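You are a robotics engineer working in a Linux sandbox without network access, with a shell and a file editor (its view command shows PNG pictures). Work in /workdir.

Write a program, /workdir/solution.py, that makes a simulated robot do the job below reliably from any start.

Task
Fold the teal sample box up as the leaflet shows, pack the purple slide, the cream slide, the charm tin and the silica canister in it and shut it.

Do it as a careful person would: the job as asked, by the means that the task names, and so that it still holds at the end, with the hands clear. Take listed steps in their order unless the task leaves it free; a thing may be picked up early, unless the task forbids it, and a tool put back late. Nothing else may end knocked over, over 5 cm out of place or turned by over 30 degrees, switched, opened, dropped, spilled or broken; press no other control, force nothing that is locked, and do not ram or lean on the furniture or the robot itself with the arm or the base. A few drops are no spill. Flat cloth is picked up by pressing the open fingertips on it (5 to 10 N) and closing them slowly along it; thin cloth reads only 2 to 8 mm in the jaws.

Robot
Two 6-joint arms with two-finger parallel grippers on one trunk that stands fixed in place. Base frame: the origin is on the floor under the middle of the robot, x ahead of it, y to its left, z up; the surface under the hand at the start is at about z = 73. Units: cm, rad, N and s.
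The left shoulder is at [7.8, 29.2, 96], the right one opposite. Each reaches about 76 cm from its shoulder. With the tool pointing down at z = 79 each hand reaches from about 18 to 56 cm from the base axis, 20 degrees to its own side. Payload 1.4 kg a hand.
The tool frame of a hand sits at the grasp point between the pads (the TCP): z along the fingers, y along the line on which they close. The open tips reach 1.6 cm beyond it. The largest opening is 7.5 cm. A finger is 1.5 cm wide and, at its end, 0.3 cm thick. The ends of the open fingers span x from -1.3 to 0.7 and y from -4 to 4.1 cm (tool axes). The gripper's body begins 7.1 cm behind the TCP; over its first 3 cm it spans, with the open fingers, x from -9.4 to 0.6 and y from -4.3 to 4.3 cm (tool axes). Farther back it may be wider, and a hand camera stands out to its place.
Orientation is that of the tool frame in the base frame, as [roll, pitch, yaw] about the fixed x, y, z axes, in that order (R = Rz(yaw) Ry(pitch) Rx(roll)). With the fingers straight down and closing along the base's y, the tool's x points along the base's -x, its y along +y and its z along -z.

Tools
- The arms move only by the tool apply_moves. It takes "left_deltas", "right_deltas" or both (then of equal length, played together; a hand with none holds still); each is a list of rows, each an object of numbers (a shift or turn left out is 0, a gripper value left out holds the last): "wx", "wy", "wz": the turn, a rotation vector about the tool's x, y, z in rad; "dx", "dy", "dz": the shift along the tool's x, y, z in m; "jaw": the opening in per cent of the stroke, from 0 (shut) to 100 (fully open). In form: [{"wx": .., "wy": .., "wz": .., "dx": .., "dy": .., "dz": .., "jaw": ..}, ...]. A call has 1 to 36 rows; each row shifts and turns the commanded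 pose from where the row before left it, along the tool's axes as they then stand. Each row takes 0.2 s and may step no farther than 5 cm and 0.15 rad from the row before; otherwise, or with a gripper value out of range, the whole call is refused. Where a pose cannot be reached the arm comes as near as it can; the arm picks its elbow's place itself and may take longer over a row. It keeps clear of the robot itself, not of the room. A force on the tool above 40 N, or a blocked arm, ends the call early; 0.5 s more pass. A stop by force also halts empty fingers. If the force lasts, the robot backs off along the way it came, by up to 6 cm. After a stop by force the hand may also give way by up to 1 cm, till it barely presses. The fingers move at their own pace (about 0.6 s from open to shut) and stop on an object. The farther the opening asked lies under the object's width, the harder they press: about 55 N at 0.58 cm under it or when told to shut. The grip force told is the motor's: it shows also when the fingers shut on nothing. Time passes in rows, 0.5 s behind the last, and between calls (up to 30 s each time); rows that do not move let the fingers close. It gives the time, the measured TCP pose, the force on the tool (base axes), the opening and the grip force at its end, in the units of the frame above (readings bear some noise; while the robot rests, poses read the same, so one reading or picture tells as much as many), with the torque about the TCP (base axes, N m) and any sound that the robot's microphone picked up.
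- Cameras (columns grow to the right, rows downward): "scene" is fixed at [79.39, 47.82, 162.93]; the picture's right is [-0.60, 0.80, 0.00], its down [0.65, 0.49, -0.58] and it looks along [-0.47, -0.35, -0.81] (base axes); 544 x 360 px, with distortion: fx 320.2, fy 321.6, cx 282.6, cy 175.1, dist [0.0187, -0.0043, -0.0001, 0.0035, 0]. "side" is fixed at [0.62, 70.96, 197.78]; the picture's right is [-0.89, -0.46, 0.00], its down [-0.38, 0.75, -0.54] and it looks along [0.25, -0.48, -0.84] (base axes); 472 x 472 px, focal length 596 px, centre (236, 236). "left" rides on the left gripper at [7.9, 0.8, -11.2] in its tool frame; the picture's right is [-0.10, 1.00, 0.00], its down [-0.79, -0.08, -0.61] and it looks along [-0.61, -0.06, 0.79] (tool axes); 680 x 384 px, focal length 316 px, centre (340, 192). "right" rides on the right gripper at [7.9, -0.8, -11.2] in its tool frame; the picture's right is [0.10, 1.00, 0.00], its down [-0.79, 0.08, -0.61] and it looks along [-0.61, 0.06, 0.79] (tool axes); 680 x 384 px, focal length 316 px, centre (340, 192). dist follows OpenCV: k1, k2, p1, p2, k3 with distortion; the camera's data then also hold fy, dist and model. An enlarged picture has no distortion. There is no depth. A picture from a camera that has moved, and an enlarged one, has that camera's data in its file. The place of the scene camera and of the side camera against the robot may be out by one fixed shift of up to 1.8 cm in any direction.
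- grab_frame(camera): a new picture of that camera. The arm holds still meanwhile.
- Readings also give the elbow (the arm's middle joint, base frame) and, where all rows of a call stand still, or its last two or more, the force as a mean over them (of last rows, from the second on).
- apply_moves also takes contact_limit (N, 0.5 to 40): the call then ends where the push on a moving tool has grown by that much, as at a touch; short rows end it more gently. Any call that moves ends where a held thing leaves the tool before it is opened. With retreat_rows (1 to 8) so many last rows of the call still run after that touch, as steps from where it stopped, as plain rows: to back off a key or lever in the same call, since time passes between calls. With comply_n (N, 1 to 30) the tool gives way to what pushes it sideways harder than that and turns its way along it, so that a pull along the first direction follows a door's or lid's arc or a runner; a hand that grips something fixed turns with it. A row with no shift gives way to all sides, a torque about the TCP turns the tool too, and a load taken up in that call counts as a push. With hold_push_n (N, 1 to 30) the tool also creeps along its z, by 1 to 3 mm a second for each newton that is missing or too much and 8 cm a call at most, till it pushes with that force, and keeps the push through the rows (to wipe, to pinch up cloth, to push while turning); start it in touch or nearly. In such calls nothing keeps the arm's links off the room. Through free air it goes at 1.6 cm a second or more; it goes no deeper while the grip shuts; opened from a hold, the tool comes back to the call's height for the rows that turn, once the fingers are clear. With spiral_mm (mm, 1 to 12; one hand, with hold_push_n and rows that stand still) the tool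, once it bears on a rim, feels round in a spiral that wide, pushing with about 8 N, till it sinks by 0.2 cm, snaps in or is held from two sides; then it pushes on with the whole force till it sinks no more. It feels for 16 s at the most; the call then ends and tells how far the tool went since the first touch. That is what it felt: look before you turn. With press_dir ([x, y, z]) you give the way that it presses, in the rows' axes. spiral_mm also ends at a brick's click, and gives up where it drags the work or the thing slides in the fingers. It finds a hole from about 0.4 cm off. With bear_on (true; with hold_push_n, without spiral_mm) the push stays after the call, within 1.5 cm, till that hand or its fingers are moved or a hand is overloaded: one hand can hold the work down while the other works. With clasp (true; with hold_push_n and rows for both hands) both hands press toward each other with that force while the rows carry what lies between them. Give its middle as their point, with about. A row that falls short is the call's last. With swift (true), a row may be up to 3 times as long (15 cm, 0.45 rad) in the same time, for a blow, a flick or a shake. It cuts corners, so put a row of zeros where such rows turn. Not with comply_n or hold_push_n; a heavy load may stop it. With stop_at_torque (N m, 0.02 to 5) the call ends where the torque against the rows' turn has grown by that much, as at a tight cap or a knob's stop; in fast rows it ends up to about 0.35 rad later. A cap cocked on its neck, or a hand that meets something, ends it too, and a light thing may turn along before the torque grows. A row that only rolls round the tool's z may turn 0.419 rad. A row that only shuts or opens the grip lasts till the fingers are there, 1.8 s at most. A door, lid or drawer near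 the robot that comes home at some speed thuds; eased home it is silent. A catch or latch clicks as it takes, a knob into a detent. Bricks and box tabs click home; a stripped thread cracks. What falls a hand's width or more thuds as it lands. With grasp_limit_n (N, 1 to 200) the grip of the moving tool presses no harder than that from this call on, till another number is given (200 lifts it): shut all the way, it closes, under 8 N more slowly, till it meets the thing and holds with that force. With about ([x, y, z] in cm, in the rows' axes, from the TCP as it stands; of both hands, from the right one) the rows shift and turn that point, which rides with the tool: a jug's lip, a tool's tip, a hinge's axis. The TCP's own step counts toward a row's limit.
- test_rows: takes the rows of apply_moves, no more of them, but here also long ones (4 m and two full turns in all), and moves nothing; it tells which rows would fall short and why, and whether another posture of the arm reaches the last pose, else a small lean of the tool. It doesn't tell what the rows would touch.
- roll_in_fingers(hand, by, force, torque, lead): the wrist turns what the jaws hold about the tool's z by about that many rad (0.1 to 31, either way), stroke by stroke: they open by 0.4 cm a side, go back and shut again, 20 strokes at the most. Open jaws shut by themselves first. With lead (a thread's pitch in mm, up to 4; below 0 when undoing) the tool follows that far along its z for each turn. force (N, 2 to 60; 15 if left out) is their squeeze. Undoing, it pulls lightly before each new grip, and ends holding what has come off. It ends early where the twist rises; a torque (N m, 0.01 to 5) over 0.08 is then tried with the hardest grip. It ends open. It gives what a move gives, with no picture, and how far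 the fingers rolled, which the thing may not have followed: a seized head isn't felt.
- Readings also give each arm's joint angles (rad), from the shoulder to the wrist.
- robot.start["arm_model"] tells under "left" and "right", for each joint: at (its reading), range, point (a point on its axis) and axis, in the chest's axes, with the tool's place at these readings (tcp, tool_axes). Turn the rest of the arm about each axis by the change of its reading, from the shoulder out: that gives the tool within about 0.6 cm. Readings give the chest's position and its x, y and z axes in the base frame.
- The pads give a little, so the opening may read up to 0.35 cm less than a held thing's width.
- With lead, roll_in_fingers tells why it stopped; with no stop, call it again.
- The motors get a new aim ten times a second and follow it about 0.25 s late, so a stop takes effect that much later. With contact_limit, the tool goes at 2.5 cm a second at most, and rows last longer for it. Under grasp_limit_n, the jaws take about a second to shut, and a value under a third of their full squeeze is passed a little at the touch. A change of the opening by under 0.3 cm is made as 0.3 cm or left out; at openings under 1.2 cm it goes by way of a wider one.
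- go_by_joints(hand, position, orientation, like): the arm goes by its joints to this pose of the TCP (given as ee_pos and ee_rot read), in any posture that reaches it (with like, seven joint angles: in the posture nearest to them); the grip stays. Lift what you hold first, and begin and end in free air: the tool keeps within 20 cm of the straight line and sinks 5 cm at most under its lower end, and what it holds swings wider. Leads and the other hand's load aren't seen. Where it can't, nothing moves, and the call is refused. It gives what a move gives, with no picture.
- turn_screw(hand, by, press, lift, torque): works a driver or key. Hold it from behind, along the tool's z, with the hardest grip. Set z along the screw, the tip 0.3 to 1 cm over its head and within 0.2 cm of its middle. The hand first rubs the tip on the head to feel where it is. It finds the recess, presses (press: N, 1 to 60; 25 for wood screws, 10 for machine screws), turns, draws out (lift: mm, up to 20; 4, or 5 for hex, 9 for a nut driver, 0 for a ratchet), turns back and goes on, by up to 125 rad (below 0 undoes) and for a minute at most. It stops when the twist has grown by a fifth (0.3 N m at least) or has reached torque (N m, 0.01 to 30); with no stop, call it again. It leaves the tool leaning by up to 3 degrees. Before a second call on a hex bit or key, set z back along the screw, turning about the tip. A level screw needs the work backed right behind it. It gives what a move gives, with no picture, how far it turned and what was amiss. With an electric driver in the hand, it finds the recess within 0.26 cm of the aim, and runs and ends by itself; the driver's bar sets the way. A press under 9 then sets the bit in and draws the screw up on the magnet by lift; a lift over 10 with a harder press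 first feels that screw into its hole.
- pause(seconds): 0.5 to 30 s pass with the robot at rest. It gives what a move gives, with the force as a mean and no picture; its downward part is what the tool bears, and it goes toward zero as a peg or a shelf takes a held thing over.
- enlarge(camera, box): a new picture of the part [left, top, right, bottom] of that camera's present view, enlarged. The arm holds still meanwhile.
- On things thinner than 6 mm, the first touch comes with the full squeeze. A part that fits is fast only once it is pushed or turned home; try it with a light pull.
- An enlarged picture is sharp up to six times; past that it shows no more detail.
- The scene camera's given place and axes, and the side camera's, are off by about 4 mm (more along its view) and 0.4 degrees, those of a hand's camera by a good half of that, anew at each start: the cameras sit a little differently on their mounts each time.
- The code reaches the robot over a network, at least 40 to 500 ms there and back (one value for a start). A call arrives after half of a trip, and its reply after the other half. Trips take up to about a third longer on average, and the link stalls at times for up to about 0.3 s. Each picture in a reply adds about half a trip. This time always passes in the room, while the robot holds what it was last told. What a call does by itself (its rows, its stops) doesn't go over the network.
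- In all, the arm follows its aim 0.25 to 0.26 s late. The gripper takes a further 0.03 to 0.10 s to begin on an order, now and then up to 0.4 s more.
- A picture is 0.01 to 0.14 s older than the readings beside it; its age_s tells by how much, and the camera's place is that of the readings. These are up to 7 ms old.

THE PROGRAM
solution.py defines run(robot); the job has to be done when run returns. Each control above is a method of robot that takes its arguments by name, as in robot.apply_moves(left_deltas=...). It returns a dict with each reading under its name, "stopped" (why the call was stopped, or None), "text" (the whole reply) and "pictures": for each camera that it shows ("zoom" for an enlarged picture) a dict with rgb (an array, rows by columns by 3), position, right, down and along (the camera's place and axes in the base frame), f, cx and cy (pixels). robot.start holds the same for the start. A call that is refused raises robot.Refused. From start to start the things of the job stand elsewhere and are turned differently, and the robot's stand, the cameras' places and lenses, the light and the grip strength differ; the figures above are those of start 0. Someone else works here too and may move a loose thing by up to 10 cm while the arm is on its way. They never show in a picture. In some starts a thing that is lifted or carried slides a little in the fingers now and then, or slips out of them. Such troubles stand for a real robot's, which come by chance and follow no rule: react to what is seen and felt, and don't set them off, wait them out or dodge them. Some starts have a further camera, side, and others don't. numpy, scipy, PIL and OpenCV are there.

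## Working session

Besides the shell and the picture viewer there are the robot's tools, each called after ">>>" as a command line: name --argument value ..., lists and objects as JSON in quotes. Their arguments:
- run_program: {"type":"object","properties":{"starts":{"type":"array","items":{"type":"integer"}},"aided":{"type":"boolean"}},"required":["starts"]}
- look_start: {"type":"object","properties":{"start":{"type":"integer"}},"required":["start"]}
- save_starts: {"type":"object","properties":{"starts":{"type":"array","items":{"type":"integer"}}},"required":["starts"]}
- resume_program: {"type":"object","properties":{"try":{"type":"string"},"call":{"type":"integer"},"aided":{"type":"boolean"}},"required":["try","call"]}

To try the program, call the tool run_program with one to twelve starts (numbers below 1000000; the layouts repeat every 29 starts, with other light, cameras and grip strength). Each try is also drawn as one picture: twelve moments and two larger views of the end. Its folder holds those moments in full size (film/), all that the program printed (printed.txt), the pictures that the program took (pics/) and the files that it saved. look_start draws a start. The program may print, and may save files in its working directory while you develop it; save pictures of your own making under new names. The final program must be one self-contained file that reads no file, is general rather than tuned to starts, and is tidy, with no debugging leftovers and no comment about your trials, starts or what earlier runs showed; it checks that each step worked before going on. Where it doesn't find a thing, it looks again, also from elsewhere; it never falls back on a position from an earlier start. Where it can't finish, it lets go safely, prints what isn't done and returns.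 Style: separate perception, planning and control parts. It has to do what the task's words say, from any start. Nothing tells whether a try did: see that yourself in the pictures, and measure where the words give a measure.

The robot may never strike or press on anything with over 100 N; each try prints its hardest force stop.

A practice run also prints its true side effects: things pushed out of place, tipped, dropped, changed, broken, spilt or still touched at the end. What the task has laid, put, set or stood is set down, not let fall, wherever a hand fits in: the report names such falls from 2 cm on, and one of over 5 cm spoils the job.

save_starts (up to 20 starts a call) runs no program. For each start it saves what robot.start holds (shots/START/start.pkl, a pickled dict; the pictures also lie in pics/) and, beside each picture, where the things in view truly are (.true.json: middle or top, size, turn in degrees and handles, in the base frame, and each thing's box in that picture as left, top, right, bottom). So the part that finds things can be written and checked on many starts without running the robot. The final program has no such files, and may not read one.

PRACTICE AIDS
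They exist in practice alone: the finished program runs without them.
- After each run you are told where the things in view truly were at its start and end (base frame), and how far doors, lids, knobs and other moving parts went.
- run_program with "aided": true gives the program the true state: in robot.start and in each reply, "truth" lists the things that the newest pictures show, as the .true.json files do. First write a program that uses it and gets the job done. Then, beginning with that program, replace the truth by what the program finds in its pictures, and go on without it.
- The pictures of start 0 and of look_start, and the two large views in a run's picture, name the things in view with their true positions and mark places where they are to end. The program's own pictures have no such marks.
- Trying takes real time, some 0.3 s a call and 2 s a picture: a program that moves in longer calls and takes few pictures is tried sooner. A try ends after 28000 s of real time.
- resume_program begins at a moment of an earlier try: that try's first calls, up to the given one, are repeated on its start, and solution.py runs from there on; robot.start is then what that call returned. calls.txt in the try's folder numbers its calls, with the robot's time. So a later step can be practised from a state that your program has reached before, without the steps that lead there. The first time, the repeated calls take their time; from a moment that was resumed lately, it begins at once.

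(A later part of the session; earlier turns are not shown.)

```bash
cd /workdir && wc -l src/* dev/*.py && cat src/a_geometry.py
```

```text
  341 src/a_geometry.py
  280 src/b_perception.py
  339 src/c_planning.py
  125 src/d_control.py
   88 src/e_task.py
    8 dev/all.py
   83 dev/base.py
  101 dev/dbg.py
   37 dev/kin.py
   15 dev/lg.py
   30 dev/model.py
   14 dev/mont.py
  115 dev/see.py
   41 dev/x0.py
   17 dev/x1.py
   34 dev/x2.py
   18 dev/x3.py
   15 dev/x4.py
   27 dev/x5.py
   17 dev/x6.py
   22 dev/x7.py
   19 dev/xp.py
    7 dev/y1.py
 1793 total
"""Folds the teal sample box, packs the four samples into it and shuts it.

Parts: geometry (frames, the box, the arms), perception, planning, control and the task itself.
Lengths are in cm, forces in N; angles are in degrees except for joint angles and rotation vectors.
"""
import itertools
import math
from dataclasses import dataclass, replace

import cv2
import numpy as np
from scipy.spatial.transform import Rotation

HANDS = ("left", "right")
TABLE = 73.0
EX, EY, EZ = np.eye(3)


class Unfinished(Exception):
    """A step could not be brought to its end."""


def other(hand):
    return HANDS[1 - HANDS.index(hand)]


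# ======================================================================================================
# Geometry: frames
# ======================================================================================================

def unit(v):
    v = np.asarray(v, float)
    return v / np.linalg.norm(v, axis=-1, keepdims=True)


def sin(degrees):
    return np.sin(np.radians(degrees))


def cos(degrees):
    return np.cos(np.radians(degrees))


def wrapped(degrees):
    return (degrees + 180) % 360 - 180


def turned(vector):
    """Rotation matrix of a rotation vector."""
    return cv2.Rodrigues(np.array(vector, float))[0]


def turn_vector(R):
    return Rotation.from_matrix(R).as_rotvec()


def rotation(axis, degrees):
    return turned(unit(axis) * math.radians(degrees))


def pose(position=(0, 0, 0), R=np.eye(3)):
    T = np.eye(4)
    T[:3, :3], T[:3, 3] = R, position
    return T


def inverse(T):
    return pose(-T[:3, :3].T @ T[:3, 3], T[:3, :3].T)


def moved(T, points):
    return np.asarray(points, float) @ T[:3, :3].T + T[:3, 3]


def swung(point, axis, degrees):
    """The motion that turns things about a line."""
    R = rotation(axis, degrees)
    return pose(point - R @ point, R)


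def shifted(T, by):
    return pose(T[:3, 3] + by, T[:3, :3])


def between(A, B, share):
    turn = turn_vector(A[:3, :3].T @ B[:3, :3])
    return pose(A[:3, 3] + (B[:3, 3] - A[:3, 3]) * share, A[:3, :3] @ turned(turn * share))


def gap(A, B):
    """Distance and angle (rad) between two poses."""
    return np.linalg.norm(B[:3, 3] - A[:3, 3]), np.linalg.norm(turn_vector(A[:3, :3].T @ B[:3, :3]))


def flat_pose(x, y, yaw):
    return pose((x, y, TABLE), rotation(EZ, yaw))


def heading(v):
    return math.degrees(math.atan2(v[1], v[0]))


def toward(degrees):
    return np.array([cos(degrees), sin(degrees), 0.0])


def tool_axes(z, x):
    """Orientation with the fingers along z and the camera's side as near to x as can be."""
    z = unit(z)
    x = unit(x - z * (z @ x))
    return np.stack([x, np.cross(z, x), z], 1)


def tool_pose(point, R, at):
    """Pose of the tool whose own point `at` lies on `point`."""
    return pose(point - R @ at, R)


# ======================================================================================================
# Geometry: the box. Its frame lies under the middle of the base, x along the front wall, y to the lid.
# ======================================================================================================

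CARD = 0.25
WALL = 5.9
HALF_LENGTH, HALF_WIDTH = 10.65, 7.65


@dataclass
class Panel:
    """A panel of the flat blank; it folds up about `axis` through `hinge`, which lie on its parent."""
    parent: str
    hinge: tuple
    axis: tuple
    outline: np.ndarray


def blank_panels():
    def symmetric(*half):
        return np.array([*half, *((-x, y) for x, y in reversed(half))])

    def mirrored(points, sx, sy=1):
        return (np.array(points) * (sx, sy))[::sx * sy]

    panels = {
        "base": Panel("", (0, 0), (0, 0), symmetric((10.65, -7.65), (10.65, 7.65))),
        "front": Panel("base", (0, -7.65), (-1, 0), symmetric((10.75, -13.575), (10.75, -8.2), (10.65, -7.65))),
        "top": Panel("front", (0, -13.575), (-1, 0), symmetric((10.38, -14.225), (10.38, -13.575))),
        "inner": Panel("top", (0, -14.225), (-1, 0), symmetric(
            (4.15, -19.83), (4.35, -20.1), (7.35, -20.1), (7.55, -19.83), (10.08, -19.83), (10.38, -14.225))),
        "back": Panel("base", (0, 7.65), (1, 0), symmetric((10.65, 7.65), (10.65, 13.575))),
        "lid": Panel("back", (0, 13.575), (1, 0), symmetric((10.21, 13.575), (10.21, 27.87))),
        "flap": Panel("lid", (0, 27.87), (1, 0), symmetric((9.7, 27.87), (8.45, 32.87))),
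    }
    side = [(10.65, -7.33), (16.56, -7.33), (16.56, 7.33), (10.65, 7.33)]
    ear = [(10.93, 7.33), (16.38, 7.33), (16.38, 11.3), (15.38, 13.27), (10.93, 13.27)]
    wing = [(10.21, 14.25), (11.2, 14.45), (12.2, 15.1), (13.2, 16.25), (14.2, 17.8), (15.22, 19.8),
            (15.22, 25.2), (10.21, 27.2)]
    for s, sign in ((1, "+"), (-1, "-")):
        panels["side" + sign] = Panel("base", (10.65 * s, 0), (0, -s), mirrored(side, s))
        panels["front ear" + sign] = Panel("side" + sign, (13.65 * s, -7.33), (-1, 0), mirrored(ear, s, -1))
        panels["back ear" + sign] = Panel("side" + sign, (13.65 * s, 7.33), (1, 0), mirrored(ear, s))
        panels["wing" + sign] = Panel("lid", (10.21 * s, 22.0), (0, -s), mirrored(wing, s))
    return panels


PANELS = blank_panels()
CREASES = [name for name in PANELS if name != "base"]


def creases_under(name):
    """The creases that move a panel, its own first."""
    return [] if name == "base" else [name] + creases_under(PANELS[name].parent)


def edge_samples(outline, step):
    """Points along a polygon, and the direction of the edge at each."""
    points, directions = [], []
    for a, b in zip(outline, np.roll(outline, -1, 0)):
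        count = int(np.linalg.norm(b - a) / step)
        points += [a + (b - a) * (i + 0.5) / count for i in range(count)]
        directions += [unit(b - a)] * count
    return np.array(points), np.array(directions)


def surface_samples(outline):
    low, high = outline.min(0), outline.max(0)
    grid = itertools.product(np.arange(low[0] + 1, high[0], 1.8), np.arange(low[1] + 1, high[1], 1.8))
    contour = outline.astype(np.float32)
    inside = [p for p in grid if cv2.pointPolygonTest(contour, p, False) > 0]
    return np.vstack([outline, edge_samples(outline, 0.8)[0], np.reshape(inside, (-1, 2))])


def lifted(points, z):
    return np.c_[points, np.full(len(points), z)]


SURFACES = {name: lifted(surface_samples(panel.outline), CARD / 2) for name, panel in PANELS.items()}


class Box:
    """The box at one moment: where it lies and how far each crease is folded."""

    def __init__(self, place, angles=None):
        self.place = place
        self.angles = {name: 0.0 for name in CREASES} | (angles or {})
        self.frames = {"base": place}
        for name in CREASES:
            panel = PANELS[name]
            fold = swung(np.array([*panel.hinge, CARD / 2]), (*panel.axis, 0), self.angles[name])
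            self.frames[name] = self.frames[panel.parent] @ fold

    def folded(self, angles):
        return Box(self.place, self.angles | angles)

    def point(self, x, y, z=0.0, on="base"):
        return moved(self.frames[on], (x, y, z))

    def direction(self, v, on="base"):
        return self.frames[on][:3, :3] @ v

    def crease(self, name):
        """A point on a crease and its axis."""
        panel = PANELS[name]
        return self.point(*panel.hinge, CARD / 2, panel.parent), self.direction((*panel.axis, 0), panel.parent)

    def fold_axes(self, name):
        """A point on a crease, its axis, the way the unfolded panel points, and the parent's inner normal."""
        point, axis = self.crease(name)
        up = self.direction(EZ, PANELS[name].parent)
        return point, axis, np.cross(up, axis), up

    def cloud(self, without=()):
        return np.vstack([moved(self.frames[name], SURFACES[name]) for name in PANELS if name not in without])


# ======================================================================================================
# Geometry: the arms
# ======================================================================================================

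FINGER_TIP = 1.6
FULL_OPENING = 7.5
MOTOR_GIVE = 1 / np.array([80, 80, 80, 10, 10, 10])  # rad per N m, seen in the readings
LINK_GIVE = np.radians([0, 0.05, 0.1, 0.6, 0.6, 0.3])  # rad per N m, hidden from the readings


def about(axis, angles):
    """Rotation matrices about the x, y or z axis (0, 1, 2) for an array of angles (rad)."""
    R = np.zeros(np.shape(angles) + (3, 3))
    i, j = (axis + 1) % 3, (axis + 2) % 3
    R[..., axis, axis] = 1
    R[..., i, i] = R[..., j, j] = np.cos(angles)
    R[..., j, i] = np.sin(angles)
    R[..., i, j] = -np.sin(angles)
    return R


class Kinematics:
    """An arm in closed form: a swivel, three pitch joints in one plane, a wrist yaw and a roll.

    Joint values count from the stretched, level arm. All methods take arrays of joints or poses too.
    """

    def __init__(self, start, hand):
        model = start["arm_model"][hand]
        used = [i for i, (low, high) in enumerate(model["range"]) if high > low]
        chest = pose(start["chest position"], np.array(start["chest axes"]).T)
        points = moved(chest, np.array(model["point"])[used])
        axes = unit(np.array(model["axis"])[used] @ chest[:3, :3].T)
        tool = chest @ pose(model["tcp"], Rotation.from_matrix(np.array(model["tool_axes"]).T).as_matrix())

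        wrist = points[5] + axes[5] * ((points[4] - points[5]) @ axes[5])
        self.foot = points[0] * (1, 1, 0)
        swivel = math.radians(heading(wrist - self.foot))
        plane = (np.array([*points[1:4], wrist]) - self.foot) @ about(2, swivel)
        self.shoulder = plane[0] * (1, 0, 1)
        links = np.diff(plane, axis=0)
        self.lengths = np.hypot(links[:, 0], links[:, 2])
        pitches = np.arctan2(-links[:, 2], links[:, 0])
        R = about(2, swivel) @ about(1, pitches[2])
        fingers = tool[:3, 2] @ R
        yaw = math.atan2(fingers[1], fingers[0])
        self.flange = inverse(pose(wrist, R @ about(2, yaw))) @ tool

        joints = np.array([swivel, *np.diff(pitches, prepend=0), yaw, 0])
        signs = np.sign((self.chain(joints)[2] * axes).sum(1))
        travel = np.array(model["range"])[used] - np.array(model["at"])[used, None]
        self.low, self.high = np.sort(joints[:, None] + signs[:, None] * travel, axis=1).T

    def chain(self, q):
        """The tool's pose, a point on each joint's axis, and the axes."""
        swivel = about(2, q[..., 0])
        points = [self.foot + 0 * swivel[..., 0], self.foot + swivel @ self.shoulder]
        for length, pitch in zip(self.lengths, np.moveaxis(np.cumsum(q[..., 1:4], -1), -1, 0)):
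            link = swivel @ about(1, pitch)
            points.append(points[-1] + length * link[..., 0])
        T = np.zeros(q.shape[:-1] + (4, 4))
        T[..., :3, :3] = link @ about(2, q[..., 4]) @ about(0, q[..., 5])
        T[..., :3, 3], T[..., 3, 3] = points[-1], 1
        axes = [swivel[..., 2], *[swivel[..., 1]] * 3, link[..., 2], T[..., :3, 0]]
        return T @ self.flange, np.stack(points + points[-1:], -2), np.stack(axes, -2)

    def tool(self, q):
        return self.chain(q)[0]

    def solve(self, T):
        """Joints for a pose, and the margin (rad) to the nearest limit: below zero it is out of reach."""
        T = T @ inverse(self.flange)
        wrist = T[..., :3, 3] - self.foot
        swivel = np.arctan2(wrist[..., 1], wrist[..., 0])
        R = about(2, -swivel) @ T[..., :3, :3]
        pitch = np.arctan2(-R[..., 2, 0], R[..., 0, 0])
        yaw = np.arcsin(np.clip(R[..., 1, 0], -1, 1))
        rest = about(2, -yaw) @ about(1, -pitch) @ R
        roll = np.arctan2(rest[..., 2, 1], rest[..., 1, 1])
        upper, fore, hand = self.lengths
        out = np.hypot(wrist[..., 0], wrist[..., 1]) - self.shoulder[0] - hand * np.cos(pitch)
        up = wrist[..., 2] - self.shoulder[2] + hand * np.sin(pitch)
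        span = np.hypot(out, up)
        elbow = np.arccos(np.clip((span ** 2 - upper ** 2 - fore ** 2) / (2 * upper * fore), -1, 1))
        shoulder = np.arctan2(-up, out) - np.arctan2(fore * np.sin(elbow), upper + fore * np.cos(elbow))
        q = np.stack([swivel, shoulder, elbow, pitch - shoulder - elbow, yaw, roll], -1)
        middle = (self.low + self.high) / 2
        q = (q - middle + np.pi) % (2 * np.pi) - np.pi + middle
        margin = np.minimum(q - self.low, self.high - q).min(-1)
        return q, np.minimum(margin, (upper + fore - 0.5 - span) / 8)

    def jacobian(self, q, point):
        """Motion of a point that rides on the tool (3 rows) and turn of the tool (3 rows), per joint."""
        _, points, axes = self.chain(q)
        return np.vstack([np.cross(axes, point - points).T, axes.T])

    def torques(self, q, at, force):
        """Joint torques (N m) of a force at a point given in the tool's frame."""
        T, points, axes = self.chain(q)
        point = (T[..., :3, :3] @ np.asarray(at, float)[..., None])[..., 0] + T[..., :3, 3]
        moments = np.cross(point[..., None, :] - points, np.asarray(force, float)[..., None, :])
        return (moments * axes).sum(-1) / 100

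    def sag(self, q):
        """How far the gripper's weight bends the links."""
        return LINK_GIVE * self.torques(q, (-4.4, 0, -10), -9 * EZ)
```

```bash
cd /workdir && cat src/c_planning.py
```

```text
# ======================================================================================================
# Planning: strokes of a hand, and how well they fit
# ======================================================================================================

MOST_LAG = 0.3  # rad; an arm that lags much more than this counts as blocked
FULL_GRIP = 200


@dataclass
class Aim:
    """A waypoint: the tool's true pose, and the force that it is to exert there with its point `at`."""
    pose: np.ndarray
    opening: float
    box: Box = None  # the shape of the box by then
    push: np.ndarray = (0, 0, 0)
    at: np.ndarray = (0, 0, FINGER_TIP)
    pace: float = 1.0  # cm a row on the way there
    wait: int = 0  # still rows once there
    grip: float = FULL_GRIP
    feel: bool = False  # whether to check there if the push was right


@dataclass
class Stroke:
    """The waypoints of one hand from free air to free air; its fingers may touch the named panels."""
    hand: str
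    aims: list
    touches: tuple = ()
    merit: float = 0.0
    joints: np.ndarray = None


def commanded_joints(belief, hand, aims):
    """The joint commands that bring the soft, miscalibrated arm to the aims, and their least margin."""
    arm = belief.arms[hand]
    joints, margin = arm.solve(np.array([aim.pose for aim in aims]))
    give = arm.torques(joints, [aim.at for aim in aims], [aim.push for aim in aims]) * (MOTOR_GIVE + LINK_GIVE)
    lag = np.linalg.norm((arm.chain(joints)[2] * give[..., None]).sum(1), axis=1, keepdims=True)
    joints = joints - belief.joint_errors(hand, joints - belief[hand, "offset"]) + give / np.maximum(1, lag / MOST_LAG)
    if margin.min() < 0:
        return joints, margin.min()
    if abs(np.diff(joints, axis=0)).max(initial=0) > 1.6:
        return joints, -1
    return joints, arm.solve(arm.tool(joints))[1].min()


def finger_distance(points, opening):
    """Lower bound of the distance from points in the tool's frame to the wedge-shaped fingers."""
    x, y, back = points[:, 0], abs(points[:, 1]) - opening / 2, FINGER_TIP - points[:, 2]
    return np.max([-y, (y - 0.3 - 0.32 * back) * 0.95, x - 0.7, (-1.3 - 0.93 * back - x) * 0.73, -back, back - 9], 0)


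def body_distance(points):
    def to_block(centre, half):
        return np.linalg.norm(np.maximum(abs(points - centre) - half, 0), axis=1)

    return np.minimum(to_block((-4.4, 0, -13.1), (5, 4.5, 6)), to_block((5, 0, -13), (5.5, 2.4, 2.6)))


BODY_CORNERS = np.array([*itertools.product((0.6, -9.4), (-4.5, 4.5), (-7.1, -19)),
                         *itertools.product((10.5,), (-2.4, 2.4), (-10.4, -15.6))])


def hand_points(aim):
    """Points on the surface of the hand at an aim."""
    fingers = [(x, side * (aim.opening / 2 + y), FINGER_TIP - back) for side in (1, -1) for back in np.arange(9)
               for x in np.linspace(0.7, -1.3 - 0.93 * back, 2 + back // 2) for y in (0, 0.3 + 0.32 * back)]
    body = itertools.product(np.linspace(0.6, -9.4, 4), np.linspace(-4.5, 4.5, 4), np.linspace(-7.1, -19, 5))
    camera = itertools.product((3, 6, 8.5, 10.5), (-2.4, 0, 2.4), (-10.4, -13, -15.6))
    return moved(aim.pose, [*fingers, *body, *camera])


def hand_room(stroke, points):
    """Least room between a hand along its stroke and some points."""
    local = [(moved(inverse(aim.pose), points), aim.opening) for aim in stroke.aims]
    return min(min(finger_distance(p, opening).min(), body_distance(p).min()) for p, opening in local)


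def clearance(stroke, obstacles):
    """Least room (cm) between the hand and all that it is not to touch."""
    room = 9.0
    for aim in stroke.aims:
        to_tool = inverse(aim.pose)
        others = moved(to_tool, np.vstack([aim.box.cloud(without=stroke.touches), obstacles]))
        everything = np.vstack([others, moved(to_tool, aim.box.cloud())])
        room = min(room, finger_distance(others, aim.opening).min() + 0.8, body_distance(everything).min() - 0.3,
                   moved(aim.pose, BODY_CORNERS)[:, 2].min() - TABLE - 0.5)
    return room


LINK_RADII = np.repeat([6.4, 6.4, 3.5], 5)


def link_points(arm, joints):
    """Points along the forearm, the wrist and the hand."""
    _, points, axes = arm.chain(joints)
    ends = np.concatenate([points[:, 2:5], points[:, 4:5] + 14 * axes[:, 5:]], 1)
    shares = np.linspace(0, 1, 5)[:, None]
    return (ends[:, :3, None] + np.diff(ends, axis=1)[:, :, None] * shares).reshape(len(joints), -1, 3)


def trunk_room(arm, joints):
    points = link_points(arm, joints)
    return (np.hypot(np.maximum(points[..., 0] - 18, 0), np.maximum(points[..., 2] - 87, 0)) - LINK_RADII * 0.8).min()


def arm_room(belief, first, second):
    a, b = (link_points(belief.arms[stroke.hand], stroke.joints).reshape(-1, len(LINK_RADII), 1, 3)
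            for stroke in (first, second))
    distances = np.linalg.norm(a[:, None] - b.swapaxes(1, 2), axis=-1)
    return (distances - LINK_RADII - LINK_RADII[:, None]).min()


def comfort(room, enough):
    """Zero where there is room enough, falling to -1 where there is none."""
    return -max(0.0, 1 - room / enough) ** 2


def ranked(belief, strokes, obstacles, keep=40):
    """The strokes that can be made, best first."""
    reachable = []
    for stroke in strokes:
        stroke.joints, margin = commanded_joints(belief, stroke.hand, stroke.aims)
        if margin > 0.03:
            stroke.merit += comfort(margin, 0.2) + comfort(trunk_room(belief.arms[stroke.hand], stroke.joints), 3)
            reachable.append(stroke)
    clear = []
    for stroke in sorted(reachable, key=lambda stroke: -stroke.merit):
        room = clearance(stroke, obstacles)
        if room > 0:
            stroke.merit += comfort(room, 1.5)
            clear.append(stroke)
        if len(clear) == keep:
            break
    return sorted(clear, key=lambda stroke: -stroke.merit)


# ======================================================================================================
# Planning: the ways to fold
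# ======================================================================================================

CREASE_STIFFNESS = 0.018  # N cm for each degree and each cm of its length


def panel_width(name):
    """How far the free edge lies from the crease, across the panel's middle."""
    panel = PANELS[name]
    reaches = (panel.outline - panel.hinge) @ np.array([-panel.axis[1], panel.axis[0]])
    return reaches[0 if name == "inner" else reaches.argmax()]


def lowest_corner(R):
    """The tool's x of that corner of a fingertip which hangs lowest."""
    return 0.3 if R[2, 0] < 0 else -1.2


def leaning(up, out, axis, lean, flip):
    """Fingers down, closing across the crease, and leaning along it."""
    return rotation(out, lean) @ tool_axes(-up, flip * axis)


def lifting_strokes(box, name, places):
    """Raises a flat panel a little: one finger presses beside the crease, the other grips the free edge.

    The first pinch has only the card's thickness to hold on to; the second gets under the raised edge.
    """
    point, axis, out, up = box.fold_axes(name)
    span = panel_width(name) + 1.0
    wide = span + 0.6
    for hand, along, lean, flip, swing in itertools.product(HANDS, places, (-28, -15, 15, 28), (1, -1), (35, 30)):
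        R = leaning(up, out, axis, lean, flip)
        outer = np.sign(R[:, 1] @ out)
        foot = point + along * axis - 1.0 * out + CARD / 2 * up

        def aim(width, angle, opening, height=0.0, press=0, share=0.0, **more):
            tip = np.array([lowest_corner(R), -outer * width / 2, FINGER_TIP])
            return Aim(tool_pose(foot + height * up, rotation(axis, angle) @ R, tip), opening,
                       box.folded({name: max(angle, 0)}), -press * up, tip + outer * share * width * EY, **more)

        def pinch(press, grip, angle, wait):
            held = dict(press=press, grip=grip)
            return [aim(wide, -2, wide, height=0.3, pace=1.5), aim(wide, -2, wide, press=press / 2, share=0.5),
                    aim(wide, -2, wide, press=press, share=0.2, wait=1, pace=1.5),
                    aim(span, -2, 0, share=0.2, wait=7, **held), aim(span, 5, 0, **held),
                    aim(span, angle / 2, 0, **held), aim(span, angle, 0, wait=wait, **held),
                    aim(wide - 0.5, angle, wide, press=press / 3, wait=1, pace=2.5),
                    aim(wide, angle - 4, wide, height=1, pace=2), aim(wide, 10, wide, height=1.5, pace=2.5)]

        aims = [aim(wide, 0, wide, height=4), *pinch(19, 8, 22, 8), *pinch(14, 5, swing, 20),
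                aim(wide, 5, wide, height=5, pace=2.5)]
        yield Stroke(hand, aims, touched_with(name), merit=(swing - 35) / 20 - abs(lean) / 200)


def touched_with(name):
    return (*creases_under(name), "base", *children(name))


def children(name):
    return [child for child in CREASES if name in creases_under(child)[1:]]


def rest_angle(folded_to, seconds=0):
    """Where a crease springs back to after it was held at an angle."""
    return max(0.0, 0.6 * (folded_to - 15 * math.exp(-seconds / 5)))


def crease_moment(name, angle, rest):
    """What it takes (N cm) to bend a crease to this angle from where it rests."""
    panel = PANELS[name]
    length = np.ptp(panel.outline @ panel.axis)
    return CREASE_STIFFNESS * length * max(0.0, angle - max(rest, rest_angle(angle)))


def sweeping_strokes(box, name, places, end, stay=0):
    """Folds a raised panel over with the pad of the trailing finger, and eases it back."""
    point, axis, out, up = box.fold_axes(name)
    width, first = panel_width(name), box.angles[name]
    for hand, along, tilt, lean, flip in itertools.product(HANDS, places, (20, 10, 0), (-30, -15, 0, 15, 30), (1, -1)):
        R = rotation(axis, -tilt) @ leaning(up, out, axis, lean, flip)
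        tip = np.array([lowest_corner(R), np.sign(R[:, 1] @ out) * FULL_OPENING / 2, FINGER_TIP])
        down = -up * cos(tilt) - out * sin(tilt)

        def aim(angle, rest, aside=np.zeros(3), **more):
            radial, normal = out * cos(angle) + up * sin(angle), up * cos(angle) - out * sin(angle)
            if angle < 90 - tilt:
                depth = min(1.6, (width * sin(angle) - 0.1) / cos(tilt))
                offset, lever = (width - 0.2) * radial + depth * down, width
            else:
                offset, lever = (width - 1.6) * radial - CARD / 2 * normal, width - 1.6
            return Aim(tool_pose(point + along * axis + offset + aside, R, tip), FULL_OPENING,
                       box.folded({name: angle}), normal * crease_moment(name, angle, rest) / lever, tip, **more)

        rest = rest_angle(end, stay)
        aims = [aim(first, first, 1.4 * out + 5 * up), aim(first, first, 1.4 * out)]
        aims += [aim(angle, first, pace=0.7, feel=angle > max(50, first + 10)) for angle in np.linspace(first, end, 11)]
        aims += [aim(end, first, feel=True, wait=round(stay * 5))]
        aims += [aim(angle, rest) for angle in np.linspace(end, rest - 12, 6)[1:]]
        aims += [aim(rest - 12, rest, 5 * up, pace=2)]
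        yield Stroke(hand, aims, touched_with(name), merit=(tilt - 20) / 60)


def finger_thickness(back):
    return 0.3 + 0.32 * back


def ear_strokes(box, name, end, stay):
    """One finger carries an ear round its crease, while the other backs the side wall from outside."""
    side = PANELS[name].parent
    point, axis, out, up = box.fold_axes(name)
    rise = axis * np.sign(axis[2])
    top, radius, depth, first = point + 2.7 * rise, 3.7, 2.0, box.angles[name]
    for hand, tilt, lean, flip in itertools.product(HANDS, (-10, 0, 10), (-30, -15, 0, 15, 30), (1, -1)):
        R = rotation(up, lean) @ rotation(out, tilt) @ tool_axes(-rise, flip * out)
        inner = np.sign(R[:, 1] @ up)
        back = depth / cos(lean)
        edge = 0.7 if flip < 0 else -1.3 - 0.93 * back

        def aim(angle, rest, aside=np.zeros(3), **more):
            radial, normal = out * cos(angle) + up * sin(angle), up * cos(angle) - out * sin(angle)
            opening = radius * sin(max(angle, 90)) + 0.5
            corner = opening / 2 + finger_thickness(back) * np.clip((100 - angle) / 20, 0, 1)
            at = np.array([edge, inner * corner, FINGER_TIP - back])
            force = normal * crease_moment(name, angle, rest) / radius
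            return Aim(tool_pose(top + radius * radial - CARD / 2 * normal + aside, R, at), opening,
                       box.folded({name: angle}), force - up * min(0, force @ up), at, **more)

        rest = rest_angle(end, stay)
        aims = [aim(first - 18, first, 5 * rise), aim(first - 18, first)]
        aims += [aim(angle, first, pace=0.7) for angle in np.linspace(first, end, 10)]
        aims += [aim(end, first, wait=round(stay * 5))]
        aims += [aim(angle, rest) for angle in np.linspace(end, rest - 15, 5)[1:]]
        aims += [aim(rest - 15, rest, 5 * rise, pace=2)]
        yield Stroke(hand, aims, (name, side), merit=-abs(tilt) / 50 - abs(lean) / 150 - (flip > 0) / 10)


FRONT = ("front", "top", "inner")


def rolling_strokes(box, places):
    """Raises the front wall, rolls the inner wall over the ears and pinches both till the tabs are home."""
    point, axis, out, up = box.fold_axes("front")
    first = np.array([box.angles[name] for name in FRONT])
    free_edge = -14.225 - panel_width("inner")
    for hand, along, lean, flip in itertools.product(HANDS, places, (-15, 0, 15), (1, -1)):
        upright = leaning(up, out, axis, lean, flip)
        inner = -np.sign(upright[:, 1] @ out)

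        def aim(angles, tilt, opening, inset, push=0.0, aside=np.zeros(3), **more):
            """The leading fingertip lies on the inner wall, so far in from its free edge."""
            shape = box.folded(dict(zip(FRONT, angles)))
            R = rotation(axis, -tilt) @ upright
            slope = sum(angles)
            at = np.array([lowest_corner(R), inner * (opening / 2 + 0.3 * (slope < 180 - tilt)), FINGER_TIP])
            if slope < 108 - tilt:
                down = -up * cos(tilt - 18) - out * sin(tilt - 18)
                edge = shape.point(-along, free_edge + 0.2, 0, "inner")
                target = edge + down * min(inset, (edge[2] - TABLE - 0.3) / cos(tilt - 18))
            else:
                target = shape.point(-along, free_edge + inset, 0, "inner")
            return Aim(tool_pose(target + aside, R, at), opening, shape, push * shape.direction(EZ, "inner"), at, **more)

        def straddle(bend, front, **more):
            """The trailing fingertip backs the front wall."""
            shape = box.folded(dict(zip(FRONT, (front, bend, bend))))
            lead = shape.point(-along, free_edge + 2.0, 0, "inner")
            tilt = 35 * min(1, (90 - bend) / 40)
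            across = out * cos(tilt) - up * sin(tilt)
            wall = shape.direction(-EZ, "front")
            opening = ((shape.point(0, -10, 0, "front") - lead) @ wall) / (across @ wall)
            R = rotation(axis, -tilt) @ upright
            at = np.array([lowest_corner(R), inner * opening / 2, FINGER_TIP])
            return Aim(tool_pose(lead, R, at), opening, shape, -3 * out, at, **more)

        middle = np.array([58, 32, 32])
        aims = [aim(first, 40, 0, 2, aside=1.5 * out + 5 * up), aim(first, 40, 0, 2, aside=1.5 * out)]
        aims += [aim(first + (middle - first) * share, 40, 0, 2, 2 * share) for share in np.linspace(0, 1, 7)]
        aims += [aim((62, 38, 38), 38, 6.5, 2, 2.2), aim((72, 43, 43), 36, 6.5, 2, 2.4),
                 aim((82, 46, 46), 35, 6.5, 2, 2.6)]
        aims += [straddle(bend, 91, pace=0.6) for bend in (50, 58, 66, 74, 82, 88)]
        last = straddle(90, 91)
        aims += [replace(last, opening=0, grip=25, wait=8)]
        aims += [replace(last, opening=2.5, push=np.zeros(3), wait=3)]
        aims += [replace(last, pose=shifted(last.pose, 7 * up), opening=2.5, push=np.zeros(3), pace=2)]
        yield Stroke(hand, aims, (*FRONT, "base"), merit=-abs(lean) / 100 - abs(along) / 30)


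def holding_strokes(box, hand, spots, press=20):
    """Pins the box down with both fingertips."""
    for (x, y), bearing, lean, flip in itertools.product(spots, range(0, 360, 30), (15, 30), (1, -1)):
        R = tool_axes(-EZ * cos(lean) - toward(bearing) * sin(lean), flip * toward(bearing))
        tip = np.array([lowest_corner(R), 0, FINGER_TIP])

        def aim(height, press=0, **more):
            return Aim(tool_pose(box.point(x, y, CARD + height), R, tip), 6, box, -press * EZ, tip, **more)

        yield Stroke(hand, [aim(8), aim(0.8, pace=2), aim(0, press / 3, pace=0.6), aim(0, press, wait=1)],
                     ("base", "front", "back", "lid"))
```

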